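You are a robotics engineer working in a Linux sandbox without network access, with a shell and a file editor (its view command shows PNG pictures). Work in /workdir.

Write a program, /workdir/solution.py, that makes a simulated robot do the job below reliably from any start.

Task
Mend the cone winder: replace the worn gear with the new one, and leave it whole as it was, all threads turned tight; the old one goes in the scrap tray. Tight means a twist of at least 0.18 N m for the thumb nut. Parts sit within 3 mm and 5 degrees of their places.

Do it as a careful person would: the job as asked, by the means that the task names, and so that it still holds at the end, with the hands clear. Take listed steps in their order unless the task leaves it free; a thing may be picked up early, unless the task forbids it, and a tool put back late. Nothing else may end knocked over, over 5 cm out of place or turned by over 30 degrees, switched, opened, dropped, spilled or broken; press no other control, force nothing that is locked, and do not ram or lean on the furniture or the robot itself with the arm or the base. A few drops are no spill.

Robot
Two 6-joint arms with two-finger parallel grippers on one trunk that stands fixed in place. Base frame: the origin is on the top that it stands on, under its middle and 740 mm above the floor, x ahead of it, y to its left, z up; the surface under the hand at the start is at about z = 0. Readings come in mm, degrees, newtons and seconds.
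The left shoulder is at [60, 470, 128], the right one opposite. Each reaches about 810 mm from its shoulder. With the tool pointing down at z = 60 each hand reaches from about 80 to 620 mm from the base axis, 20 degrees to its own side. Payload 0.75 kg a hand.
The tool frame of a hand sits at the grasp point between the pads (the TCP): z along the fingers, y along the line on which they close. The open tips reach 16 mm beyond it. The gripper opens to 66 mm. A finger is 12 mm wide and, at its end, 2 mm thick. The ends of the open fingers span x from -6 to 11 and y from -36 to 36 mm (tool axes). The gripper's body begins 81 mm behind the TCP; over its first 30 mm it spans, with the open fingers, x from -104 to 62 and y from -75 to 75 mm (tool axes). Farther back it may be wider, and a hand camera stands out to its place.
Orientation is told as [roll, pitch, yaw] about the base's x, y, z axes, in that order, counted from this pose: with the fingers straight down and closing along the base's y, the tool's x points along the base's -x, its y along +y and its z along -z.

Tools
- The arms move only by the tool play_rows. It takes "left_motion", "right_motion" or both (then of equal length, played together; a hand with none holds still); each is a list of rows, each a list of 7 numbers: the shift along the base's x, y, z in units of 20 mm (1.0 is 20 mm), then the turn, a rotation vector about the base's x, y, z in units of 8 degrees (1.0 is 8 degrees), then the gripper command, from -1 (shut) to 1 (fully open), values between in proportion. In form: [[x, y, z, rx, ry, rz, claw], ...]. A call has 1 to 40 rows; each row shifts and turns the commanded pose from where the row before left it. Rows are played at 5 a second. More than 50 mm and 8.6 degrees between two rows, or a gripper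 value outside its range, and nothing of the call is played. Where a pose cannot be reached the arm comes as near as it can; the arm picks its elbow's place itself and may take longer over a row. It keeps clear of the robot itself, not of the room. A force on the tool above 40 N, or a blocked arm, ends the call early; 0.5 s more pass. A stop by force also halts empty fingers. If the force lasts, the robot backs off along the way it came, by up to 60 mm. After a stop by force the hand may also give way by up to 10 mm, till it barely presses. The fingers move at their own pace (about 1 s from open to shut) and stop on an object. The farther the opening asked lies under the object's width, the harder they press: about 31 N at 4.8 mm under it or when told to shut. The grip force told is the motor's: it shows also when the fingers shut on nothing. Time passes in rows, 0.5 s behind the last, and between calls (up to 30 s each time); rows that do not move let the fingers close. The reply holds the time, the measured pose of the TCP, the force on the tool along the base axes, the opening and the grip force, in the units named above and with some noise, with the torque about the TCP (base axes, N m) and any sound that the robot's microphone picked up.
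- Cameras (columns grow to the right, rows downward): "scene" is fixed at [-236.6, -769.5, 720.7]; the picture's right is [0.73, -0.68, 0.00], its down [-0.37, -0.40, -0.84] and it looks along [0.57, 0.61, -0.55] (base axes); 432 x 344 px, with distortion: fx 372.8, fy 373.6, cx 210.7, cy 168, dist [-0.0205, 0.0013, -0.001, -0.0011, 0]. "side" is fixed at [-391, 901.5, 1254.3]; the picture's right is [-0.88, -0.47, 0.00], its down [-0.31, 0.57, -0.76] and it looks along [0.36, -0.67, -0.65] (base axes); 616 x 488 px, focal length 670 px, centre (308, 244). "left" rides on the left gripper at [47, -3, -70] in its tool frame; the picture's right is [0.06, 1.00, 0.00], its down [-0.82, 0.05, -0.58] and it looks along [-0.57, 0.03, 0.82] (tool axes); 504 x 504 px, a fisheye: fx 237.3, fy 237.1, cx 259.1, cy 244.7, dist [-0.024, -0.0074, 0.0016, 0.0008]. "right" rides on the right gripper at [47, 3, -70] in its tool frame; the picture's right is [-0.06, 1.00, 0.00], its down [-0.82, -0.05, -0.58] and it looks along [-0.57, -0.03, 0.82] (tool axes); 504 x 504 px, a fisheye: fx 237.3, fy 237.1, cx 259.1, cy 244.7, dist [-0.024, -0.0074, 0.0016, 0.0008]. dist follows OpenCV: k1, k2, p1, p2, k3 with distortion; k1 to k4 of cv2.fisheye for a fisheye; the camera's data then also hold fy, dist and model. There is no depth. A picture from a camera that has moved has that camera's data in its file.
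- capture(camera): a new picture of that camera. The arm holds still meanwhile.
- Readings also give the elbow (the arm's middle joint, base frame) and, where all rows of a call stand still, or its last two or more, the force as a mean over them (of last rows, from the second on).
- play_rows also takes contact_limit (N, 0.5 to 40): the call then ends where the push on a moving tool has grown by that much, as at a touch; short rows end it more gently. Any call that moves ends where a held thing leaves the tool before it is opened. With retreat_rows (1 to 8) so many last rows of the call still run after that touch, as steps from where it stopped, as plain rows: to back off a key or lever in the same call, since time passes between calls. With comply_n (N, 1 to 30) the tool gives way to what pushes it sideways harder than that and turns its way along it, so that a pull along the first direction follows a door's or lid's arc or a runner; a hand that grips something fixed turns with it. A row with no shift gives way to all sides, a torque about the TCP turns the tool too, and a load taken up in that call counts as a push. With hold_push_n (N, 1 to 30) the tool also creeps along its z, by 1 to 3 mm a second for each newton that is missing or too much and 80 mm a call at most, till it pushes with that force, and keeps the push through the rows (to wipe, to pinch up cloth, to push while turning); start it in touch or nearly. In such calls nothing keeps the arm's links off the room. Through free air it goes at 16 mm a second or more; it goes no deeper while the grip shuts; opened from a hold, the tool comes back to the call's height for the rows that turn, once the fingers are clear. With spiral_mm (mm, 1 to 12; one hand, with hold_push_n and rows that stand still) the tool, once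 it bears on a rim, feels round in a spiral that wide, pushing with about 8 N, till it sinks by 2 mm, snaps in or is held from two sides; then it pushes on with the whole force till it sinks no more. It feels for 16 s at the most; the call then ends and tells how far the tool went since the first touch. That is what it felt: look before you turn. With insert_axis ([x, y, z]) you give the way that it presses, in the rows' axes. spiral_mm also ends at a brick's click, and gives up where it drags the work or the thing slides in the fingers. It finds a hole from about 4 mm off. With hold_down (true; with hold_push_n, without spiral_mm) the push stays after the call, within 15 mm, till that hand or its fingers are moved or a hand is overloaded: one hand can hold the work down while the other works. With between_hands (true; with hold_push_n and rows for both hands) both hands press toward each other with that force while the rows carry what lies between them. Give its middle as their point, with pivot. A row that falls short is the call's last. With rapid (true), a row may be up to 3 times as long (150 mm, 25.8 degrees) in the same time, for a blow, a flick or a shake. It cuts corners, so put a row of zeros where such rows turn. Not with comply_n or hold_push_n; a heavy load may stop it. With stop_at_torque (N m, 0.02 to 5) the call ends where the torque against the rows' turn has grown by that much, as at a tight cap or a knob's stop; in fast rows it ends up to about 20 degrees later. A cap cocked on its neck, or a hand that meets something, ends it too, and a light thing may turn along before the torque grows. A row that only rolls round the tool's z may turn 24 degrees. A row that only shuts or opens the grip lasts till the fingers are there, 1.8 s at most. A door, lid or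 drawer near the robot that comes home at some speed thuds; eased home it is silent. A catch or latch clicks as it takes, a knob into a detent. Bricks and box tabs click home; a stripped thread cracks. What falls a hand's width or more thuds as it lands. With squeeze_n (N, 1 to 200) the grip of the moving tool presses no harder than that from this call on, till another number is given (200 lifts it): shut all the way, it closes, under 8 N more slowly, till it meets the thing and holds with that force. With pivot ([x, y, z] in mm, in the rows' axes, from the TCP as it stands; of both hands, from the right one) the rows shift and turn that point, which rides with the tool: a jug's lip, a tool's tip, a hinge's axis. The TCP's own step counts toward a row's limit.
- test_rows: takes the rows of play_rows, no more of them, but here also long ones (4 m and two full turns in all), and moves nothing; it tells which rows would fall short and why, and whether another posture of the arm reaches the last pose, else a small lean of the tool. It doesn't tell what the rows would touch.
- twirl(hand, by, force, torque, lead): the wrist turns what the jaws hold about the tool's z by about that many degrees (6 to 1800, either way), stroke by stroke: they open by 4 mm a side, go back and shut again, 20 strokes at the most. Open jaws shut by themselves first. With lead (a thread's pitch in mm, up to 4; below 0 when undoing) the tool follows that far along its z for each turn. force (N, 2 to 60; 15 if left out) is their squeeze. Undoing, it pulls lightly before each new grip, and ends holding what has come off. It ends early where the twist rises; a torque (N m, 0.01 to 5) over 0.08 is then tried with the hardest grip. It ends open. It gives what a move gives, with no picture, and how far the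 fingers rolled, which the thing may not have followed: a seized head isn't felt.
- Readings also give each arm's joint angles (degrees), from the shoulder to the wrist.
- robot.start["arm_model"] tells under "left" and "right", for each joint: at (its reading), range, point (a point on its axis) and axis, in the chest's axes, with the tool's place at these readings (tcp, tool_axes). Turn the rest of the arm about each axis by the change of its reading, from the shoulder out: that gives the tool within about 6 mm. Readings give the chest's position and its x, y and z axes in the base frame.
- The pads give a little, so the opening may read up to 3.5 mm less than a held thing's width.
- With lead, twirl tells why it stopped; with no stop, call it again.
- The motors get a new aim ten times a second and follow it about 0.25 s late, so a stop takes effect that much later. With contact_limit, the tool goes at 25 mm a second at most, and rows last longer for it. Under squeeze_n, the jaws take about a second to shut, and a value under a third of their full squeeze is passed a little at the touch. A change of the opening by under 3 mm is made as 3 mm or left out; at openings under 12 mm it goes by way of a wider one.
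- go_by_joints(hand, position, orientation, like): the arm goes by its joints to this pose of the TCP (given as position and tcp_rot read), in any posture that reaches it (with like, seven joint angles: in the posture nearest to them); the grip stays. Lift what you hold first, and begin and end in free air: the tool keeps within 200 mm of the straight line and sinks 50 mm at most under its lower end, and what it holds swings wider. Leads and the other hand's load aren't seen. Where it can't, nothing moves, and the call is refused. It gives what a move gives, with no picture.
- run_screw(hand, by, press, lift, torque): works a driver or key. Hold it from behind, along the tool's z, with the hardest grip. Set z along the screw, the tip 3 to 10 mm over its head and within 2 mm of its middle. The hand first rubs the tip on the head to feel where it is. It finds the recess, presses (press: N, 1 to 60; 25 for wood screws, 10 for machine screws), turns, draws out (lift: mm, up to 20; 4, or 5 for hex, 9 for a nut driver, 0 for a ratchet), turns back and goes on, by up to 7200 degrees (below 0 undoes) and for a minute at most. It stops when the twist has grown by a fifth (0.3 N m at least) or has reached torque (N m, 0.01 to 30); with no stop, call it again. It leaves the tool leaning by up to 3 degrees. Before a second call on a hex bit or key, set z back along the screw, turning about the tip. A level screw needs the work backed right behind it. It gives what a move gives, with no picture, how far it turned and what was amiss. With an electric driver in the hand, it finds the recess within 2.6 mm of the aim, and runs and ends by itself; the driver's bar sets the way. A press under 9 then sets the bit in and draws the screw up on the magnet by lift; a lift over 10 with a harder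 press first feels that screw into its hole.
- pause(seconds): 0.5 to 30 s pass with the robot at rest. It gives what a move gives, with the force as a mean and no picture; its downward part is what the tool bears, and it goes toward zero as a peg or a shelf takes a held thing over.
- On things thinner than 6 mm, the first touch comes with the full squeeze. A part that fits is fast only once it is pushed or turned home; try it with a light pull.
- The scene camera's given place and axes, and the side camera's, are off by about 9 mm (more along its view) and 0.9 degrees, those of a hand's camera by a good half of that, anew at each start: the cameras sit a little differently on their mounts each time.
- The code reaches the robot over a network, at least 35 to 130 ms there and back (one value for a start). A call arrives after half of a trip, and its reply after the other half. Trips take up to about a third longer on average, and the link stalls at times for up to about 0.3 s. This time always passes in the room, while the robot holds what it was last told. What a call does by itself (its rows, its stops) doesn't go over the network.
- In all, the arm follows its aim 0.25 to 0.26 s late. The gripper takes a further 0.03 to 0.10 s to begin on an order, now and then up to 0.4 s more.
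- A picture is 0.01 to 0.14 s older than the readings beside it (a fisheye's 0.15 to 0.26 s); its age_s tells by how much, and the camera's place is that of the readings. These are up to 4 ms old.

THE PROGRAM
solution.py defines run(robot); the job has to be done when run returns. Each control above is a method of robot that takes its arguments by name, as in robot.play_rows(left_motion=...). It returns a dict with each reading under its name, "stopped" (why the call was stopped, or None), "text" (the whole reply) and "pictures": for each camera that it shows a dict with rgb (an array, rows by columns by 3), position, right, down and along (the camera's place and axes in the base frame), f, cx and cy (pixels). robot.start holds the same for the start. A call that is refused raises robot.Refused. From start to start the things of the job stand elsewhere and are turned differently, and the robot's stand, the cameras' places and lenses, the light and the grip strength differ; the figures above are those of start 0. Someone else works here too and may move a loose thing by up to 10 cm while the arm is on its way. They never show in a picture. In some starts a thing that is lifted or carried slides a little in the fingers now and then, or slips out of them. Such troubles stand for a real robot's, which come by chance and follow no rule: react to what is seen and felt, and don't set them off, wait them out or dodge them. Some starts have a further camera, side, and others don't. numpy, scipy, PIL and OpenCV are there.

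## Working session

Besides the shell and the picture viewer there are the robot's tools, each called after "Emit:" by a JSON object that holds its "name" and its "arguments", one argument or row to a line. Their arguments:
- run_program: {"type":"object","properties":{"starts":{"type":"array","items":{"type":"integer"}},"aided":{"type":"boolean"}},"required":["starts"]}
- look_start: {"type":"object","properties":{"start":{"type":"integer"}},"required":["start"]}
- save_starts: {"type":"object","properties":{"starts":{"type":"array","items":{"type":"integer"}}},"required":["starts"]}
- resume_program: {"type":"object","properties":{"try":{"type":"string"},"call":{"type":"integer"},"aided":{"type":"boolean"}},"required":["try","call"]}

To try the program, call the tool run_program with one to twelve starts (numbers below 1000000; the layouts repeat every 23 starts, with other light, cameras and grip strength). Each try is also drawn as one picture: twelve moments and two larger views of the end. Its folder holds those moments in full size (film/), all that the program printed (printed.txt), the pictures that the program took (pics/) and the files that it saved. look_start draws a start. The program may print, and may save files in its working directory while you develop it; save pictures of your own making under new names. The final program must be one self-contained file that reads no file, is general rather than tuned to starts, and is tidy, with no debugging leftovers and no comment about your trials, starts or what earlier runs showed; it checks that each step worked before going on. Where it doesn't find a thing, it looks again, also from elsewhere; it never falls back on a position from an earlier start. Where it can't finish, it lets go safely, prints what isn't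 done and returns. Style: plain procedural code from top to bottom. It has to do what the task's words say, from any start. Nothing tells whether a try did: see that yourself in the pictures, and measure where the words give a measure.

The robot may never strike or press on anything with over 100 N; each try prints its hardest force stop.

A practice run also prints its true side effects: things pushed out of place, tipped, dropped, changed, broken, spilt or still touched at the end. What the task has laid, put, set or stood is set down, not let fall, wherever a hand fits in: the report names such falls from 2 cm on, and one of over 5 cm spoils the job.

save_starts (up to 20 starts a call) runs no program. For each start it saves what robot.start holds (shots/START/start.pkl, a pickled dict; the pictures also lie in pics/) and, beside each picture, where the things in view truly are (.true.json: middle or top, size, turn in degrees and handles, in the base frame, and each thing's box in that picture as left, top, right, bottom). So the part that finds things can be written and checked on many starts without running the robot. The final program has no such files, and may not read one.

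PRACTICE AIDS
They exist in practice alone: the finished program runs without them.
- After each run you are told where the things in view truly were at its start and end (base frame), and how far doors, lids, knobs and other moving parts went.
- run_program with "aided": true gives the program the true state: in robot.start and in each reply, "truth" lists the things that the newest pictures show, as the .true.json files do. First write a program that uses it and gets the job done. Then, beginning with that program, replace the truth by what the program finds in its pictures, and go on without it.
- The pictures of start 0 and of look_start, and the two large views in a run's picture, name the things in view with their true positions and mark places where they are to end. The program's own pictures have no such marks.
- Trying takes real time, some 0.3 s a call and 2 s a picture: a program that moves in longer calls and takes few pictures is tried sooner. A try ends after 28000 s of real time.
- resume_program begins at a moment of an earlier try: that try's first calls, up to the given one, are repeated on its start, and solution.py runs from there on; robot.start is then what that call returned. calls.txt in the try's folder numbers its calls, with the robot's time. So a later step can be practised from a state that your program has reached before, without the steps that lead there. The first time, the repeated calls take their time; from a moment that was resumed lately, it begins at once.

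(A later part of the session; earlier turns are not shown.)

```bash
cd /workdir && ls -la . dev runs && cat dev/mk.sh && cat dev/p1_vision.py
```

```text
.:
total 68
drwxr-xr-x  8 agent agent  4096 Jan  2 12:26 .
drwxr-xr-x 22 root  root   4096 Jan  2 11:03 ..
drwxr-xr-x  2 agent agent  4096 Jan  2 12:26 dev
drwxr-xr-x  2 agent agent  4096 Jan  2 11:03 pics
drwxr-xr-x  7 agent agent  4096 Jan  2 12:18 runs
drwxr-xr-x 28 agent agent  4096 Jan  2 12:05 shots
-rw-r--r--  1 agent agent 32369 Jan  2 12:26 solution.py
drwxr-xr-x  3 agent agent  4096 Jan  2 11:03 start0
drwxr-xr-x  2 agent agent  4096 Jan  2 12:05 v

dev:
total 128
drwxr-xr-x 2 agent agent  4096 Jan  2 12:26 .
drwxr-xr-x 8 agent agent  4096 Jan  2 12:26 ..
-rw-r--r-- 1 agent agent  3483 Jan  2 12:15 ba.py
-rw-r--r-- 1 agent agent  1855 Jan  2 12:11 dv.py
-rw-r--r-- 1 agent agent  1258 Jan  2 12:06 e1.py
-rw-r--r-- 1 agent agent  1005 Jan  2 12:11 e2.py
-rw-r--r-- 1 agent agent  1119 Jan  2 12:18 e3.py
-rw-r--r-- 1 agent agent   715 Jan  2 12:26 e4.py
-rw-r--r-- 1 agent agent  2209 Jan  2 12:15 fitfing.py
-rw-r--r-- 1 agent agent  4358 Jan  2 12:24 fitworld.py
-rw-r--r-- 1 agent agent  1359 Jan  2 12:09 geo.py
-rw-r--r-- 1 agent agent  1443 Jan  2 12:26 hooks.py
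-rw-r--r-- 1 agent agent  1369 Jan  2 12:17 kin.py
-rw-r--r-- 1 agent agent  1450 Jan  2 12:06 lib0.py
-rwxr-xr-x 1 agent agent   181 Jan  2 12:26 mk.sh
-rw-r--r-- 1 agent agent   964 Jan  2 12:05 mont.py
-rw-r--r-- 1 agent agent  8765 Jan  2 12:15 mounts.pkl
-rw-r--r-- 1 agent agent 11811 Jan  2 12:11 p1_vision.py
-rw-r--r-- 1 agent agent  3041 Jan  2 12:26 p2_shapes.py
-rw-r--r-- 1 agent agent  6994 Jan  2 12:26 p3_arm.py
-rw-r--r-- 1 agent agent  8365 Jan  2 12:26 p4_look.py
-rw-r--r-- 1 agent agent  9852 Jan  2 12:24 world.pkl

runs:
total 28
drwxr-xr-x 7 agent agent 4096 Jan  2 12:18 .
drwxr-xr-x 8 agent agent 4096 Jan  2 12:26 ..
drwxr-xr-x 4 agent agent 4096 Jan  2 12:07 003_start0
drwxr-xr-x 4 agent agent 4096 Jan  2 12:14 004_start0
drwxr-xr-x 4 agent agent 4096 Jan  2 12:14 004_start5
drwxr-xr-x 4 agent agent 4096 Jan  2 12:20 005_start0
drwxr-xr-x 4 agent agent 4096 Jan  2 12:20 005_start7
#!/bin/bash
cd /workdir; cat dev/p1_vision.py dev/p2_shapes.py dev/p3_arm.py dev/p4_look.py dev/hooks.py "$@" > solution.py; python3 -m py_compile solution.py && rm -rf __pycache__
import cv2
import numpy as np
from scipy.spatial.transform import Rotation

# ---------------------------------------------------------------- poses (4 x 4, mm and degrees)

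X, Y, Z = np.eye(3)


def pose(shift=(0, 0, 0), turn=(0, 0, 0)):
    T = np.eye(4)
    T[:3, :3] = Rotation.from_rotvec(np.array(turn, float), degrees=True).as_matrix()
    T[:3, 3] = shift
    return T


def inv(T):
    return np.linalg.inv(T)


def apply(T, points):
    return np.asarray(points, float) @ T[:3, :3].T + T[:3, 3]


def turn_of(T):
    return Rotation.from_matrix(T[:3, :3]).as_rotvec(degrees=True)


def gap(A, B):
    """The shift and the turn, in the common frame's axes, that take pose A to pose B."""
    return np.r_[B[:3, 3] - A[:3, 3], turn_of(B @ inv(A))]


def moved(T, step):
    """Pose T shifted by step[:3] and turned about its own origin by step[3:], in the outer frame's axes."""
    out = pose(turn=step[3:]) @ T if len(step) > 3 else T.copy()
    out[:3, 3] = T[:3, 3] + step[:3]
    return out


def size(v):
    return float(np.linalg.norm(v))


def unit(v):
    return v / (np.linalg.norm(v, axis=-1, keepdims=True) + 1e-12)


# ---------------------------------------------------------------- the fisheye cameras


def camera_pose(pic):
    T = np.eye(4)
    u, _, v = np.linalg.svd(np.stack([pic["right"], pic["down"], pic["along"]], 1))
    T[:3, :3], T[:3, 3] = u @ v, pic["position"]
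    return T


def lens(pic, angle):
    k, a = pic["dist"], angle * angle
    return 1 + a * (k[0] + a * (k[1] + a * (k[2] + a * k[3])))


def project(pic, points):
    off = np.hypot(points[..., 0], points[..., 1]) + 1e-9
    angle = np.arctan2(off, points[..., 2])
    scale = angle * lens(pic, angle) / off
    return points[..., :2] * scale[..., None] * [pic["f"], pic["fy"]] + [pic["cx"], pic["cy"]]


def rays(pic, pixels):
    flat = (np.asarray(pixels, float) - [pic["cx"], pic["cy"]]) / [pic["f"], pic["fy"]]
    off = np.linalg.norm(flat, axis=-1) + 1e-9
    angle = off
    for _ in range(5):
        angle = off / lens(pic, angle)
    return np.concatenate([flat * (np.sin(angle) / off)[..., None], np.cos(angle)[..., None]], -1)


def in_view(pic, pixels, margin=8):
    rows, cols = pic["rgb"].shape[:2]
    u, v = pixels[..., 0], pixels[..., 1]
    inside = (u > margin) & (v > margin) & (u < cols - margin) & (v < rows - margin)
    return inside & (np.hypot(u - pic["cx"], v - pic["cy"]) < 252 - margin)


def sample(image, pixels):
    pixels = np.ascontiguousarray(pixels, np.float32)
    return cv2.remap(image, pixels[..., 0], pixels[..., 1], cv2.INTER_CUBIC, borderMode=cv2.BORDER_REPLICATE)


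# ---------------------------------------------------------------- shapes: every thing is a list of convex solids

PAINTS = {
    "wood": (205, 170, 115), "mat": (135, 146, 150), "teal": (45, 110, 112), "black": (52, 51, 54),
    "yellow": (180, 145, 60), "steel": (185, 182, 178), "brass": (185, 155, 70), "cream": (228, 218, 190),
    "red": (190, 58, 55), "white": (240, 240, 236), "finger": (55, 55, 56), "hole": (40, 38, 36),
}
PAINT_NUMBER = {name: number for number, name in enumerate(PAINTS)}


def solid(paint, rings, step=2.5, trust=1.0):
    """A convex solid through rings of corners (bottom to top, anticlockwise), with points along its edges."""
    V = np.array(rings, float)
    N = np.roll(V, -1, 1)
    side = unit(np.cross(N[1:] - V[:-1], V[1:] - N[:-1]))
    cap = unit(np.cross(V, N).sum(1))
    faces = np.concatenate([np.broadcast_to(-cap[0], V[:1].shape), side, np.broadcast_to(cap[-1], V[:1].shape)])
    start = np.r_[V.reshape(-1, 3), V[:-1].reshape(-1, 3)]
    span = np.r_[(N - V).reshape(-1, 3), (V[1:] - V[:-1]).reshape(-1, 3)]
    one = np.r_[faces[:-1].reshape(-1, 3), side.reshape(-1, 3)]
    other = np.r_[faces[1:].reshape(-1, 3), np.roll(side, 1, 1).reshape(-1, 3)]
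    counts = np.maximum(1, np.round(np.linalg.norm(span, axis=1) / step)).astype(int)
    edge = np.repeat(np.arange(len(span)), counts)
    share = (np.arange(len(edge)) - np.repeat(np.cumsum(counts) - counts, counts) + 0.5) / counts[edge]
    corners = V.reshape(-1, 3)
    normals = np.r_[side.reshape(-1, 3), -cap[:1], cap[-1:]]
    middle = (corners.min(0) + corners.max(0)) / 2
    return {
        "paint": PAINT_NUMBER[paint], "trust": trust, "corners": corners, "normals": normals,
        "offsets": (corners @ normals.T).max(0), "middle": middle,
        "radius": np.linalg.norm(corners - middle, axis=1).max(), "edge": edge, "share": share,
        "points": start[edge] + span[edge] * share[:, None], "along": unit(span)[edge],
        "one": one[edge], "other": other[edge],
    }


def turned(paint, profile, y=0.0, sides=32, **more):
    """A solid of revolution from (radius, height) pairs."""
    a = np.arange(sides) * 2 * np.pi / sides
    return solid(paint, [np.c_[r * np.cos(a), y + r * np.sin(a), np.full(sides, z)] for r, z in profile], **more)


def slab(paint, middle, half, corner, levels, **more):
    """A block with rounded upright edges; levels are (inset, height) pairs."""
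    rings = []
    for inset, z in levels:
        ring = []
        for quarter, signs in enumerate([(1, 1), (-1, 1), (-1, -1), (1, -1)]):
            for a in np.linspace(0, np.pi / 2, 6 if corner > 3 else 2) + quarter * np.pi / 2:
                bend = max(corner - inset, 0.05)
                xy = np.array(signs) * (np.array(half) - inset - bend) + bend * np.array([np.cos(a), np.sin(a)])
                ring.append([*(xy + middle), z])
        rings.append(ring)
    return solid(paint, rings, **more)


def cast(scene, directions):
    """For rays from the camera: the distance to the first solid that each meets, its paint and its thing."""
    depth = np.full(len(directions), 1e6)
    paint = np.full(len(directions), PAINT_NUMBER["wood"])
    thing = np.full(len(directions), -1)
    for number, (solids, T) in enumerate(scene):
        eye, local = inv(T)[:3, 3], directions @ T[:3, :3]
        for s in solids:
            to = s["middle"] - eye
            near = np.flatnonzero((local @ to) ** 2 >= to @ to - s["radius"] ** 2)
            if not len(near):
                continue
            slope = local[near] @ s["normals"].T
            reach = (s["offsets"] - s["normals"] @ eye) / np.where(np.abs(slope) < 1e-9, 1e-9, slope)
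            enter = np.where(slope < 0, reach, 0).max(1)
            leave = np.where(slope >= 0, reach, 1e6).min(1)
            hit = (enter < leave) & (enter > 0) & (enter < depth[near])
            depth[near[hit]], paint[near[hit]], thing[near[hit]] = enter[hit], s["paint"], number
    return depth, paint, thing


# ---------------------------------------------------------------- fitting shapes to the edges in a picture


def tones(rgb):
    """Colours as brightness and two hue contrasts, on a scale where shading counts little."""
    c = np.log(np.maximum(np.asarray(rgb, np.float32), 0) + 12)
    r, g, b = c[..., 0], c[..., 1], c[..., 2]
    return np.stack([0.45 * (r + g + b) / 3, r - g, 0.8 * (g - b)], -1)


PAINT_TONES = tones(list(PAINTS.values()))


def outline(pic, scene, which, clear=2.5):
    """Points on the visible outline of one thing of the scene, with the change of colour expected across it."""
    solids, T = scene[which]
    eye = inv(T)[:3, 3]
    parts = []
    for number, s in enumerate(solids):
        if s["trust"] > 0:
            sight = eye - s["points"]
            rim = np.flatnonzero(((sight * s["one"]).sum(1) > 0) != ((sight * s["other"]).sum(1) > 0))
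            parts.append(np.c_[s["points"][rim], s["along"][rim], (s["one"] + s["other"])[rim],
                               np.tile([s["paint"], s["trust"], number], (len(rim), 1)), rim])
    table = np.concatenate(parts)
    table = table[in_view(pic, project(pic, apply(T, table[:, :3])))]
    seen = apply(T, table[:, :3])
    pixels = project(pic, seen)
    way = unit(project(pic, apply(T, table[:, :3] + 0.1 * table[:, 3:6])) - pixels)
    normal = np.c_[way[:, 1], -way[:, 0]]
    outward = project(pic, apply(T, table[:, :3] + 0.1 * table[:, 6:9])) - pixels
    normal *= np.sign((outward * normal).sum(1))[:, None]
    probes = pixels + np.array([-clear, -0.5, 0.5, clear])[:, None, None] * normal
    depth, paint, thing = [a.reshape(4, -1) for a in cast(scene, rays(pic, probes).reshape(-1, 3))]
    far = np.linalg.norm(seen, axis=1)
    change = PAINT_TONES[paint[2]] - PAINT_TONES[paint[1]]
    good = (thing[1] == which) & (paint[1] == table[:, 9]) & (paint[0] == paint[1]) & (paint[2] == paint[3])
    good &= (depth[2] > far - 3) & (np.linalg.norm(change, axis=1) > 0.07)
    return {"points": table[good, :3], "pixels": pixels[good], "normal": normal[good], "change": change[good],
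            "trust": table[good, 10], "source": table[good, 11:].astype(int)}


def find_edges(pic, line, reach):
    """How far along its normal each outline point finds the expected edge, and how clear that edge is (0 to 1)."""
    steps = np.arange(-reach - 3, reach + 3.01, 0.5)
    profile = sample(pic["image"], line["pixels"][:, None] + steps[None, :, None] * line["normal"][:, None])
    strength = np.linalg.norm(line["change"], axis=1)
    tone = tones(profile)
    jump = (tone[:, 7:-3] + tone[:, 8:-2] - tone[:, 3:-7] - tone[:, 2:-8])[:, 1:-1] / 2
    along = (jump * unit(line["change"])[:, None]).sum(2)
    score = (along - 0.4 * np.sqrt(np.maximum((jump ** 2).sum(2) - along ** 2, 0))) / strength[:, None]
    best = (score * np.exp(-0.3 * (steps[6:-6] / reach) ** 2)).argmax(1)
    row = np.arange(len(best))
    clarity = np.clip(score[row, best] / 0.45, 0, 1) * (best > 0) * (best < score.shape[1] - 1)
    window = profile[row[:, None], best[:, None] + np.arange(13)]
    across = window[:, 9:11].mean(1) - window[:, 2:4].mean(1)
    grey = across.mean(1, keepdims=True)
    level = (window * (across - 0.6 * grey)[:, None]).sum(2)
    slope = np.maximum(level[:, 2:] - level[:, :-2], 0)[:, 1:-1]
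    weight = np.maximum(slope - 0.5 * slope.max(1, keepdims=True), 0) + 1e-9
    offset = steps[best + 6] + (weight * np.linspace(-2, 2, 9)).sum(1) / weight.sum(1)
    return offset, np.where(clarity > 0.25, clarity, 0)


def fit(pic, scene, which, spread, reaches=(6, 3, 2), about=(0, 0, 0)):
    """Moves one thing of the scene till its outline lies on the picture's edges.

    spread is how far (mm and degrees, in its own axes, turning about the point given) it may be off.
    Returns its pose in the camera's frame, the number of outline points that fit and their share of all.
    """
    scene = list(scene)
    solids, first = scene[which]
    pivot, stiff = pose(about), np.diag(1 / np.array(spread, float) ** 2)
    T, fitting = first, np.zeros(1, bool)
    for reach in reaches:
        scene[which] = (solids, T)
        line = outline(pic, scene, which)
        if len(line["points"]) < 8:
            return first, 0, 0.0
        offset, clarity = find_edges(pic, line, reach)
        goal = line["pixels"] + offset[:, None] * line["normal"]
        for tolerance in np.maximum(reach * np.array([0.6, 0.4, 0.25, 0.15, 0.15]), 0.5):
            tries = [T] + [T @ pivot @ pose(e[:3], e[3:]) @ inv(pivot) for e in 0.01 * np.eye(6)]
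            misses = np.array([((project(pic, apply(t, line["points"])) - goal) * line["normal"]).sum(1) for t in tries])
            miss, J = misses[0], (misses[1:] - misses[0]).T / 0.01
            weight = line["trust"] * clarity / (1 + (miss / tolerance) ** 2) ** 1.5 / (4 * tolerance) ** 2
            drift = gap(np.eye(4), inv(first @ pivot) @ T @ pivot)
            step = np.linalg.solve(J.T @ (J * weight[:, None]) + stiff, -J.T @ (weight * miss) - stiff @ drift)
            T = T @ pivot @ pose(step[:3], step[3:]) @ inv(pivot)
        fitting = (np.abs(miss + J @ step) < 1.0) & (clarity > 0)
    return T, int(fitting.sum()), float(fitting.mean())
```

```bash
cd /workdir && cat dev/p2_shapes.py dev/p3_arm.py
```

```text
# ---------------------------------------------------------------- the winder, its parts and the fingers
# The winder's frame: the origin is on the table under the middle pin, y runs along the row of gears towards the
# crank, z is up. A part's own frame has its origin on its axis, in its underside.

MAT_Z = 11.0
DRIVE_Y, SPINDLE_Y = 72.0, -50.0

BOARD = [slab("mat", (64.5, -80.3), (139.0, 359.6), 0.1, [(0, 10.6), (0, 10.9)], step=5)]
BASE = [
    slab("teal", (0, 20), (51.9, 121.5), 15.4, [(1.6, 14.8), (0.5, 15.3), (0, 16.4), (1, 28.6), (1.5, 29.8), (2.7, 30.3)]),
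    slab("teal", (0, 128), (15.5, 7), 1, [(0, 30), (0, 57)]),
    slab("teal", (0, -88), (15.5, 7), 1, [(0, 30), (0, 57)]),
    turned("black", [(42, 32), (42, 41)], DRIVE_Y, trust=0),
    turned("black", [(20, 32), (20, 41)], SPINDLE_Y, trust=0),
    turned("black", [(10.7, 41), (10.7, 56)], DRIVE_Y),
    turned("black", [(10.7, 41), (10.7, 56)], SPINDLE_Y),
    turned("steel", [(5, 56), (5, 84)], DRIVE_Y, trust=0),
    turned("steel", [(5, 56), (5, 84)], SPINDLE_Y, trust=0),
    turned("steel", [(4, 32), (4, 78)], trust=0),
]


def gear_shape(paint):
    return [turned(paint, [(34, 0), (34, 9)], trust=0), turned(paint, [(10, 9), (10, 24)])]


SHAPES = {
    "worn gear": gear_shape("yellow"),
    "new gear": gear_shape("white"),
    "bridge": [slab("steel", (0, 20), (15, 116), 0.1, [(0, -0.2), (0, 10)])],
    "nut": [turned("brass", [(8.5, 0), (8.5, 5.3)]), turned("brass", [(13.5, 5.3), (13.5, 15.1), (12.5, 16.1)])],
    "head": [turned("cream", [(22.5, 0), (23.2, 0.7), (23.2, 3), (22.5, 3.7)]),
             turned("cream", [(18.2, 3.7), (18.19, 15), (12.65, 65.3), (8.4, 70)])],
    "crank": [turned("red", [(12.3, 0), (13, 0.7), (13, 24.7), (12.3, 25.4)]),
              slab("red", (0, 23.3), (7.6, 23.3), 2, [(0, 18.1), (0, 23.7)]),
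              turned("black", [(4.3, 24), (7.9, 32), (8.45, 49.7), (4.65, 54)], 38.1)],
}
SEATS = {
    "worn gear": pose((0, 0, 32)), "new gear": pose((0, 0, 32)), "bridge": pose((0, 0, 57)), "nut": pose((0, 0, 67)),
    "head": pose((0, SPINDLE_Y, 69)), "crank": pose((0, DRIVE_Y, 69)),
}


def finger_shape(width):
    """Both fingers and the gripper's body in the tool's frame. Only the tapered ends are exact."""
    solids = []
    for side in (1, -1):
        def ring(z, back, front, inner, outer):
            low, high = sorted([side * (width / 2 + inner), side * (width / 2 + outer)])
            return [[back, low, z], [front, low, z], [front, high, z], [back, high, z]]

        solids += [
            solid("finger", [ring(-24, -15.4, 16.5, 3.8, 19.2), ring(16, -1.35, 8.55, 0, 1.6)], step=1),
            solid("finger", [ring(-85, -38, 30, 6, 36), ring(-24, -15.4, 16.5, 3.8, 19.2)], step=99, trust=0),
            solid("finger", [ring(-55, 0, 31, 6, 32), ring(-42, 0, 33, 5, 30), ring(-33, 0, 26, 4.5, 26)], step=99, trust=0),
        ]
    body = [[[-104, -75, z], [40, -75, z], [40, 75, z], [-104, 75, z]] for z in (-120, -78)]
    return solids + [solid("finger", body, step=999, trust=0)]


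# ---------------------------------------------------------------- the arms

HANDS = ("left", "right")
DOWN = np.diag([-1.0, 1.0, -1.0, 1.0])
JOINTS = [0, 1, 3, 4, 5, 6]
FRICTION = np.array([0.15, 1.1, 0.55, 0.18, 0.2, 0.18])  # degrees by which each joint trails its aim

session = {}  # the robot and its last reply
arms = {}
parts = {}


class Unfinished(Exception):
    """A step of the job could not be done."""


def down(position, yaw=0.0, pitch=0.0):
    """The pose of a hand that points down."""
    return pose(position, (0, 0, yaw)) @ pose(turn=(0, pitch, 0)) @ DOWN


def reading(hand, name):
    return np.array(session["reply"][f"{hand}_{name}"], float)


def read_pose(hand):
    T = pose(reading(hand, "position"))
    T[:3, :3] = Rotation.from_euler("xyz", reading(hand, "tcp_rot"), degrees=True).as_matrix()
    return T @ DOWN


def chain(hand, q):
    """The tool's pose at these joint angles, and how it changes with each."""
    arm, T, axes, points = arms[hand], np.eye(4), [], []
    turns = Rotation.from_rotvec(arm["axes"] * (q - arm["at"])[:, None], degrees=True).as_matrix()
    for axis, point, R in zip(arm["axes"], arm["points"], turns):
        axes.append(T[:3, :3] @ axis)
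        points.append(apply(T, point))
        T = T @ np.r_[np.c_[R, point - R @ point], [[0, 0, 0, 1]]]
    T = T @ arm["tool"]
    return T, np.r_[np.radians(np.cross(axes, T[:3, 3] - points)).T, np.transpose(axes)]


def solve(hand, goal, q, damping=0.02):
    """The joint angles near q that bring the tool to the goal."""
    weights = np.array([1, 1, 1, 3, 3, 3.0])
    for _ in range(12):
        T, J = chain(hand, q)
        J = J * weights[:, None]
        step = np.linalg.solve(J.T @ J + damping * np.eye(6), J.T @ (gap(T, goal) * weights))
        q = q + step / max(1.0, np.abs(step).max() / 15)
        if np.abs(step).max() < 0.003:
            break
    return q


def set_up_arm(hand):
    start = session["reply"]
    model, chest = start["arm_model"][hand], np.array(start["chest position"])
    tool = pose(chest + model["tcp"])
    tool[:3, :3] = Rotation.from_matrix(np.transpose(model["tool_axes"])).as_matrix()
    at = np.array(model["at"])[JOINTS]
    arms[hand] = {
        "at": at, "axes": unit(np.array(model["axis"])[JOINTS]), "points": np.array(model["point"])[JOINTS] + chest,
        "tool": tool, "q": at, "aim": at.copy(), "lean": np.zeros(6), "friction": FRICTION.copy(), "claw": 1.0,
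        "offsets": np.zeros(6), "frame": np.eye(4), "sightings": [],
        "mount": inv(read_pose(hand)) @ camera_pose(start["pictures"][hand]),
    }


def use(tool, **arguments):
    """Calls one of the robot's tools and takes in the readings."""
    session["reply"] = getattr(session["robot"], tool)(**arguments)
    for hand in HANDS:
        arms[hand]["q"] = solve(hand, read_pose(hand), reading(hand, "joint angles")[JOINTS])
    return session["reply"]


def hand_pose(hand):
    """Where the hand truly is, in the winder's frame."""
    arm = arms[hand]
    return arm["frame"] @ chain(hand, arm["q"] + arm["offsets"])[0]


def joints_for(hand, goal, near):
    arm = arms[hand]
    return solve(hand, inv(arm["frame"]) @ goal, near + arm["offsets"]) - arm["offsets"]


def reachable(hand, goal):
    arm = arms[hand]
    q = joints_for(hand, goal, np.array([60.0, 25, 70, 0, 85, 60]))
    miss = gap(arm["frame"] @ chain(hand, q + arm["offsets"])[0], goal)
    return size(miss) < 0.5 and q[2] > 22 and abs(q[5]) < 171


def row_of(hand, step):
    return [*(np.array(step[:3]) / 20), *(np.array(step[3:]) / 8), arms[hand]["claw"]]


def play(hand, rows, **options):
    for first in range(0, len(rows), 40):
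        reply = use("play_rows", **{hand + "_motion": [[float(v) for v in row] for row in rows[first:first + 40]]}, **options)
        if reply["stopped"]:
            break
    return reply["stopped"]


def follow(hand, path, free=True, **options):
    """Takes the hand through these poses, one a row. Each joint's aim leads it by what its friction holds back."""
    arm = arms[hand]
    first, q, aim, lean = arm["q"], arm["q"], arm["aim"], arm["lean"]
    sag = aim - q - lean
    T, rows, mark, heading = chain(hand, aim)[0], [], q, np.zeros(6)
    for goal in path:
        q = joints_for(hand, goal, q)
        going = np.abs(q - mark) > 0.04
        heading = np.where(going, np.sign(q - mark), heading)
        mark = np.where(going, q, mark)
        lean = np.where(going & (heading * lean < arm["friction"]), heading * arm["friction"], lean)
        aim = q + sag + lean
        following = chain(hand, aim)[0]
        step = gap(T, following)
        pieces = int(max(size(step[:3]) / 48, size(step[3:]) / 8.4)) + 1
        rows += [row_of(hand, step / pieces)] * pieces
        T = following
    stopped = play(hand, rows, **options)
    if stopped:
        arm["aim"], arm["lean"] = arm["q"] + sag, np.zeros(6)
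        return stopped
    went = heading * (arm["q"] - first) > 0.08
    went |= np.abs(q - first) > 2
    lead = aim - arm["q"] - sag
    if free:
        reversed_ = went & (heading * arm["lean"] < -0.7 * arm["friction"]) & (np.abs(q - first) < 8)
        learnt = arm["friction"] + 0.25 * (heading * lead - arm["friction"])
        arm["friction"] = np.where(reversed_, np.clip(learnt, 0.5 * FRICTION, 1.5 * FRICTION), arm["friction"])
        lead = np.where(went, heading * arm["friction"], lead)
    arm["aim"], arm["lean"] = aim, lead
    return None


def line(start, goal, speed):
    """Poses along the straight way, at most speed mm apart and closer at both ends."""
    step = gap(start, goal)
    count = max(size(step[:3]) / speed, size(step[3:]) / 6)
    if count <= 1:
        return [goal]
    count = int(np.ceil(1.25 * count)) + 1
    share = np.linspace(0, 1, count + 1)[1:]
    return [moved(start, step * s) for s in share - 0.25 * np.sin(2 * np.pi * share) / (2 * np.pi)]


def go(hand, *goals, speed=28.0):
    """Moves through free air, by way of each goal in turn."""
    path, start = [], hand_pose(hand)
    for goal in goals:
        path += line(start, goal, speed)
        start = goal
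    stopped = follow(hand, path)
    if stopped:
        raise Unfinished(f"the {hand} arm was stopped on its way ({stopped})")


def settle(hand, goal, across=0.6, along=1.5, tilt=0.6, tries=8, at=(0, 0, 0)):
    """Corrects the hand's pose till the point at (tool frame) is within these mm, and the tool within tilt degrees."""
    for attempt in range(tries + 1):
        miss = gap(hand_pose(hand) @ pose(at), goal @ pose(at))
        slack = 1 + 0.1 * attempt
        if size(miss[:2]) < across * slack and abs(miss[2]) < along * slack and size(miss[3:]) < tilt * slack:
            return True
        if attempt < tries:
            go(hand, goal, speed=12)
    return False


def set_opening(hand, width, squeeze=200):
    arms[hand]["claw"] = float(np.clip(width / 33 - 1, -1, 1))
    play(hand, [row_of(hand, np.zeros(6))], squeeze_n=squeeze)
    return float(reading(hand, "width"))
```

```bash
cd /workdir && cat dev/p4_look.py dev/hooks.py dev/e4.py dev/dv.py
```

```text
# ---------------------------------------------------------------- seeing where the hands and the parts are


def prepare(pic):
    pic = dict(pic)
    pic["image"] = pic["rgb"].astype(np.float32)
    return pic


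def project_any(pic, points):
    """Pixels of points in the frame of any camera, and whether they are in its picture."""
    if pic.get("model") == "fisheye":
        pixels = project(pic, points)
        return pixels, in_view(pic, pixels, 3)
    flat = points[..., :2] / np.maximum(points[..., 2:], 1)
    flat = flat * (1 + pic.get("dist", [0])[0] * np.minimum((flat ** 2).sum(-1, keepdims=True), 2))
    pixels = flat * [pic["f"], pic.get("fy", pic["f"])] + [pic["cx"], pic["cy"]]
    return pixels, (pixels > 0).all(-1) & (pixels < np.array(pic["rgb"].shape[1::-1]) - 1).all(-1)


def guess_winder(pictures, around, span, yaws):
    """The pose in the base frame at which the winder's teal base and red crank best match the pictures."""
    inner = [(x, y, 30) for x in (-46, -38, 38, 46) for y in range(-90, 135, 14) if abs(x) > 40 or abs(y + 55) < 25]
    outer = [(x, y, 22) for x in (-62, 62) for y in range(-90, 135, 14)]
    outer += [(x, y, 22) for x in range(-40, 41, 16) for y in (-113, 153)]
    crank = [(0, y, 94) for y in (66, 72, 78, 90, 98)]
    points = np.array(inner + outer + crank, float)
    offsets = np.arange(-span, span + 1, 6.0)
    shifts = np.stack(np.meshgrid(offsets, offsets, [0.0]), -1).reshape(-1, 1, 3)
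    scores = np.zeros((len(yaws), len(shifts)))
    for pic in pictures:
        tone = tones(cv2.GaussianBlur(pic["rgb"], (0, 0), 1.0))
        teal = np.clip((-tone[..., 1] - 0.25) / 0.2, 0, 1) * (np.abs(tone[..., 2]) < 0.25)
        red = np.clip((tone[..., 1] - 0.45) / 0.25, 0, 1)
        maps = [cv2.GaussianBlur(m.astype(np.float32), (0, 0), blur) for m, blur in ((teal, 2), (red, 4))]
        for number, yaw in enumerate(yaws):
            placed = apply(around @ pose(turn=(0, 0, yaw)), points) + shifts
            pixels, seen = project_any(pic, apply(inv(camera_pose(pic)), placed))
            teal, red = [sample(m, pixels) * seen for m in maps]
            scores[number] += teal[:, :len(inner)].mean(1) - teal[:, len(inner):-len(crank)].mean(1)
            scores[number] += 0.3 * red[:, -len(crank):].mean(1)
    number, best = np.unravel_index(scores.argmax(), scores.shape)
    return moved(around @ pose(turn=(0, 0, yaws[number])), shifts[best, 0])


def snap(hand):
    """A picture from a hand's camera, with the winder's pose in it as the arm's joints tell it."""
    reply = session["robot"].capture(camera=hand)
    pic = prepare(reply["pictures"][hand])
    pic["hand"], pic["tool"] = hand, inv(arms[hand]["mount"])
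    pic["fingers"] = finger_shape(float(reading(hand, "width")))
    arms[hand]["q"] = solve(hand, camera_pose(pic) @ inv(arms[hand]["given mount"]), arms[hand]["q"])
    pic["world"] = pic["tool"] @ inv(hand_pose(hand))
    return pic


def placed(solids, T):
    """The same solids, moved by T."""
    out = []
    for s in solids:
        s = dict(s, **{key: apply(T, s[key]) for key in ("corners", "middle", "points")},
                 **{key: s[key] @ T[:3, :3].T for key in ("normals", "along", "one", "other")})
        s["offsets"] = (s["corners"] @ s["normals"].T).max(0)
        out.append(s)
    return out


def part_pose(name):
    """A part's pose in the winder's frame."""
    part = parts[name]
    return hand_pose(part["hand"]) @ part["pose"] if part["hand"] else part["pose"]


def scene_of(pic, leave_out=None):
    """What a picture is expected to show: first the winder with the parts that were never moved, then the rest."""
    fixed, rest = BOARD + BASE, [(pic["fingers"], pic["tool"])]
    for name, part in parts.items():
        if name == leave_out or part["pose"] is None:
            continue
        if part["hand"] == pic["hand"]:
            rest.append((SHAPES[name], pic["tool"] @ part["pose"]))
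        elif part["untouched"]:
            fixed = fixed + placed(SHAPES[name], part["pose"])
        else:
            rest.append((SHAPES[name], pic["world"] @ part_pose(name)))
    return [(fixed, pic["world"])] + rest


def calibrate(hand):
    """Finds the joints' offsets that best explain all sightings so far, and ties the arm to the latest one."""
    arm = arms[hand]
    spread = np.array([2, 2, 2, 3.5, 3, 2.5, 50, 50, 3, 0.3, 0.3, 5])
    guess = np.zeros(12)
    for _ in range(3):
        frame = moved(arm["first frame"], guess[6:])
        left, right = np.diag(1 / spread ** 2), -guess / spread ** 2
        for q, seen in arm["sightings"][-40:]:
            T, J = chain(hand, q + guess[:6])
            T, R = frame @ T, frame[:3, :3]
            lever = np.radians(np.cross(np.eye(3), T[:3, 3] - frame[:3, 3])).T
            J = np.block([[R @ J[:3], np.eye(3), lever], [R @ J[3:], np.zeros((3, 3)), np.eye(3)]])
            weights = 1 / np.array([1, 1, 1, 0.3, 0.3, 0.3]) ** 2
            left, right = left + J.T @ (J * weights[:, None]), right + J.T @ (weights * gap(T, seen))
        guess = guess + np.linalg.solve(left, right)
    q, seen = arm["sightings"][-1]
    arm["offsets"] = guess[:6]
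    arm["frame"] = seen @ inv(chain(hand, q + guess[:6])[0])


def look(hand, reaches=(8, 4, 2, 2), spread=(4, 4, 4, 1, 1, 1)):
    """Takes a picture and learns from the winder and its board in it where the hand truly is."""
    pic = snap(hand)
    about = hand_pose(hand)[:3, 3]
    T, count, share = fit(pic, scene_of(pic), 0, spread, reaches, about)
    pic["located"] = count >= 80 and share >= 0.55
    log("look", hand, count, round(share, 2), gap(hand_pose(hand), inv(T) @ pic["tool"]), hand_pose(hand)[:3, 3])
    if pic["located"]:
        pic["world"] = T
        arms[hand]["sightings"].append((arms[hand]["q"], inv(T) @ pic["tool"]))
        calibrate(hand)
    keep(pic)
    return pic


def find_mount(hand, pictures):
    """Finds how the camera sits on the hand from the fingers' outline."""
    backdrop = [slab("mat", (0, 0), (3000, 3000), 1, [(0, 200), (0, 210)], step=1e4, trust=0)]
    given, best = inv(arms[hand]["given mount"]), (0, None)
    for shift in np.r_[np.zeros((1, 3)), 5 * np.eye(3), -5 * np.eye(3)]:
        scene = [(pictures[0]["fingers"], given @ pose(shift)), (backdrop, given)]
        T, count, _ = fit(pictures[0], scene, 0, (4, 4, 4, 0.1, 0.1, 0.1), (14, 8, 4, 2))
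        best = max(best, (count, T), key=lambda found: found[0])
    steps = []
    for pic in pictures:
        T, count, share = fit(pic, [(pic["fingers"], best[1]), (backdrop, given)], 0, (2, 2, 2, 0.3, 0.3, 0.3), (4, 2, 2))
        log("mount", hand, count, round(share, 2), gap(arms[hand]["given mount"], inv(T)), gap(np.eye(4), inv(best[1]) @ T))
        if share > 0.7:
            steps.append(gap(best[1], T))
    if not steps:
        raise Unfinished(f"the {hand} camera does not show its fingers")
    arms[hand]["mount"] = inv(moved(best[1], np.mean(steps, 0)))


def get_bearings(hand, views):
    """Calibrates a hand's camera and its arm from pictures of the winder at these poses."""
    arm, pictures = arms[hand], []
    for view in views:
        go(hand, view)
        if not pictures:
            pictures.append(snap(hand))
            find_mount(hand, pictures)
        if not arm["sightings"]:
            pic = snap(hand)
            winder = guess_winder([pic], inv(arm["first frame"]), 66, np.arange(-10, 11, 2.5))
            arm["frame"] = inv(winder) @ camera_pose(pic) @ inv(arm["mount"]) @ inv(chain(hand, arm["q"])[0])
            pictures.append(look(hand, (20, 14, 10, 6, 3, 2), (20, 20, 20, 4, 4, 4)))
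        else:
            pictures.append(look(hand, (14, 8, 4, 2, 2), (8, 8, 8, 2, 2, 2)))
    if len(arm["sightings"]) < 2:
        raise Unfinished(f"the {hand} camera did not find the winder")


def begin(robot):
    session.update(robot=robot, reply=robot.start)
    for name, seat in SEATS.items():
        parts[name] = {"pose": seat, "hand": None, "untouched": True}
    parts["new gear"].update(pose=None, untouched=False)
    winder = guess_winder(list(robot.start["pictures"].values()), pose((260, 20, 0)), 180, np.arange(-30, 31, 5))
    log("winder", winder[:3, 3], turn_of(winder))
    for hand in HANDS:
        set_up_arm(hand)
        arms[hand].update({"frame": inv(winder), "first frame": inv(winder), "given mount": arms[hand]["mount"]})


import pickle
np.set_printoptions(precision=2, suppress=True, linewidth=200)
KEPT = []
def log(*a):
    print(f"[{session['reply']['clock']:.0f}]", *a)
def keep(pic):
    n = len(KEPT); KEPT.append(n)
    d = {k: v for k, v in pic.items() if k not in ("image", "fingers", "rgb")}
    d["png"] = cv2.imencode(".png", pic["rgb"])[1]
    d["width"] = float(reading(pic["hand"], "width")); d["parts"] = {k: dict(v) for k, v in parts.items()}; d["clock"] = session["reply"]["clock"]
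    d["hands"] = {h: hand_pose(h) for h in HANDS}; d["truth"] = session["reply"].get("truth")
    pickle.dump(d, open(f"k{session['reply']['clock']:06.1f}_{n}.pkl", "wb"))
def status(hand, tag=""):
    r = session["reply"]; T = hand_pose(hand)
    log(tag, hand, T[:3, 3], turn_of(T @ inv(DOWN)), "F", r[hand + "_force"], "M", r[hand + "_moment"], "w", r[hand + "_width"], r[hand + "_grasp_force"], r["stopped"], [l for l in r["text"].split("\n") if not l.startswith(("left_", "right_", "chest", "clock", "left joints", "right joints", "truth"))])
def truth(*names):
    r = session["robot"].capture(camera="side")
    for t in r.get("truth", {"things": []})["things"] if isinstance(r.get("truth"), dict) else r.get("truth", []):
        if "centre" in t and any(n in t["name"] for n in names): log("TRUE", t["name"], t["centre"], t.get("yaw"), t.get("tilt"))
def save_state(tag):
    pickle.dump((arms, parts), open(f"state_{tag}.pkl", "wb")); log("STATE", tag)
def run(robot):
    begin(robot)
    go('right',down((60,-260,215)))
    get_bearings('left',[down((20,40,215)),down((20,60,190),45),down((0,72,165),88)])
    rng=np.random.default_rng(0)
    for i in range(14):
        G=down(np.array([0,72,150])+rng.uniform(-1,1,3)*[15,15,10]*(1 if i%2 else 0.3),88)
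        out=[]
        for k in range(5):
            go('left',G,speed=12); out.append(gap(G,hand_pose('left'))[:3].round(1))
        log(*out,gap(G,hand_pose('left'))[3:],arms['left']['friction'])
        if i%4==3: look('left')
    go('left',down((0,72,190),88),down((60,230,200)))
    get_bearings('right',[down((20,-70,200)),down((20,-70,180),-45),down((60,-50,130),0)])
    go('right',down((40,-150,190)))
import sys,json,os
sys.path.insert(0,'/workdir/dev')
exec(open('/workdir/dev/p1_vision.py').read())
np.set_printoptions(precision=2,suppress=True,linewidth=170)
def load(path):
    path=path[:-4] if path.endswith('.png') else path
    d=json.load(open(path+'.json'))
    for k in ('position','right','down','along','dist'):
        if k in d: d[k]=np.array(d[k],float)
    d['rgb']=cv2.imread(path+'.png')[:,:,::-1].copy(); d['image']=d['rgb'].astype(np.float32); d['name']=path
    return d
def draw(pic,scene,whiches,sc=3,crop=None,edges=True,allrim=False):
    im=cv2.resize(pic['rgb'][:,:,::-1],None,fx=sc,fy=sc,interpolation=cv2.INTER_CUBIC)
    def pt(p): return tuple(int(round(x)) for x in (np.array(p)+0.5)*sc-0.5)
    for w in whiches:
        if allrim:
            solids,T=scene[w]; eye=inv(T)[:3,3]
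            for s in solids:
                sight=eye-s['points']; rim=((sight*s['one']).sum(1)>0)!=((sight*s['other']).sum(1)>0)
                for p in project(pic,apply(T,s['points'][rim])): cv2.circle(im,pt(p),1,(255,0,255),-1)
            continue
        L=outline(pic,scene,w)
        if not len(L['points']): continue
        o,c=find_edges(pic,L,2)
        for p,n,oo,cc in zip(L['pixels'],L['normal'],o,c):
            col=(0,255,0) if cc>0 and abs(oo)<0.5 else (0,200,255) if cc>0 and abs(oo)<1 else (0,0,255) if cc>0 else (255,0,255)
            cv2.circle(im,pt(p),1,col,-1)
    if crop: im=im[int(crop[1]*sc):int(crop[3]*sc),int(crop[0]*sc):int(crop[2]*sc)]
    cv2.putText(im,pic.get('name','')[-22:],(3,14),0,0.5,(0,255,255),1)
    return im
def grid(ims,cols,out):
    h=max(i.shape[0] for i in ims);w=max(i.shape[1] for i in ims); rows=(len(ims)+cols-1)//cols
    M=np.zeros((rows*h,cols*w,3),np.uint8)
    for k,i in enumerate(ims): M[k//cols*h:k//cols*h+i.shape[0],k%cols*w:k%cols*w+i.shape[1]]=i
    cv2.imwrite(out,M)
```

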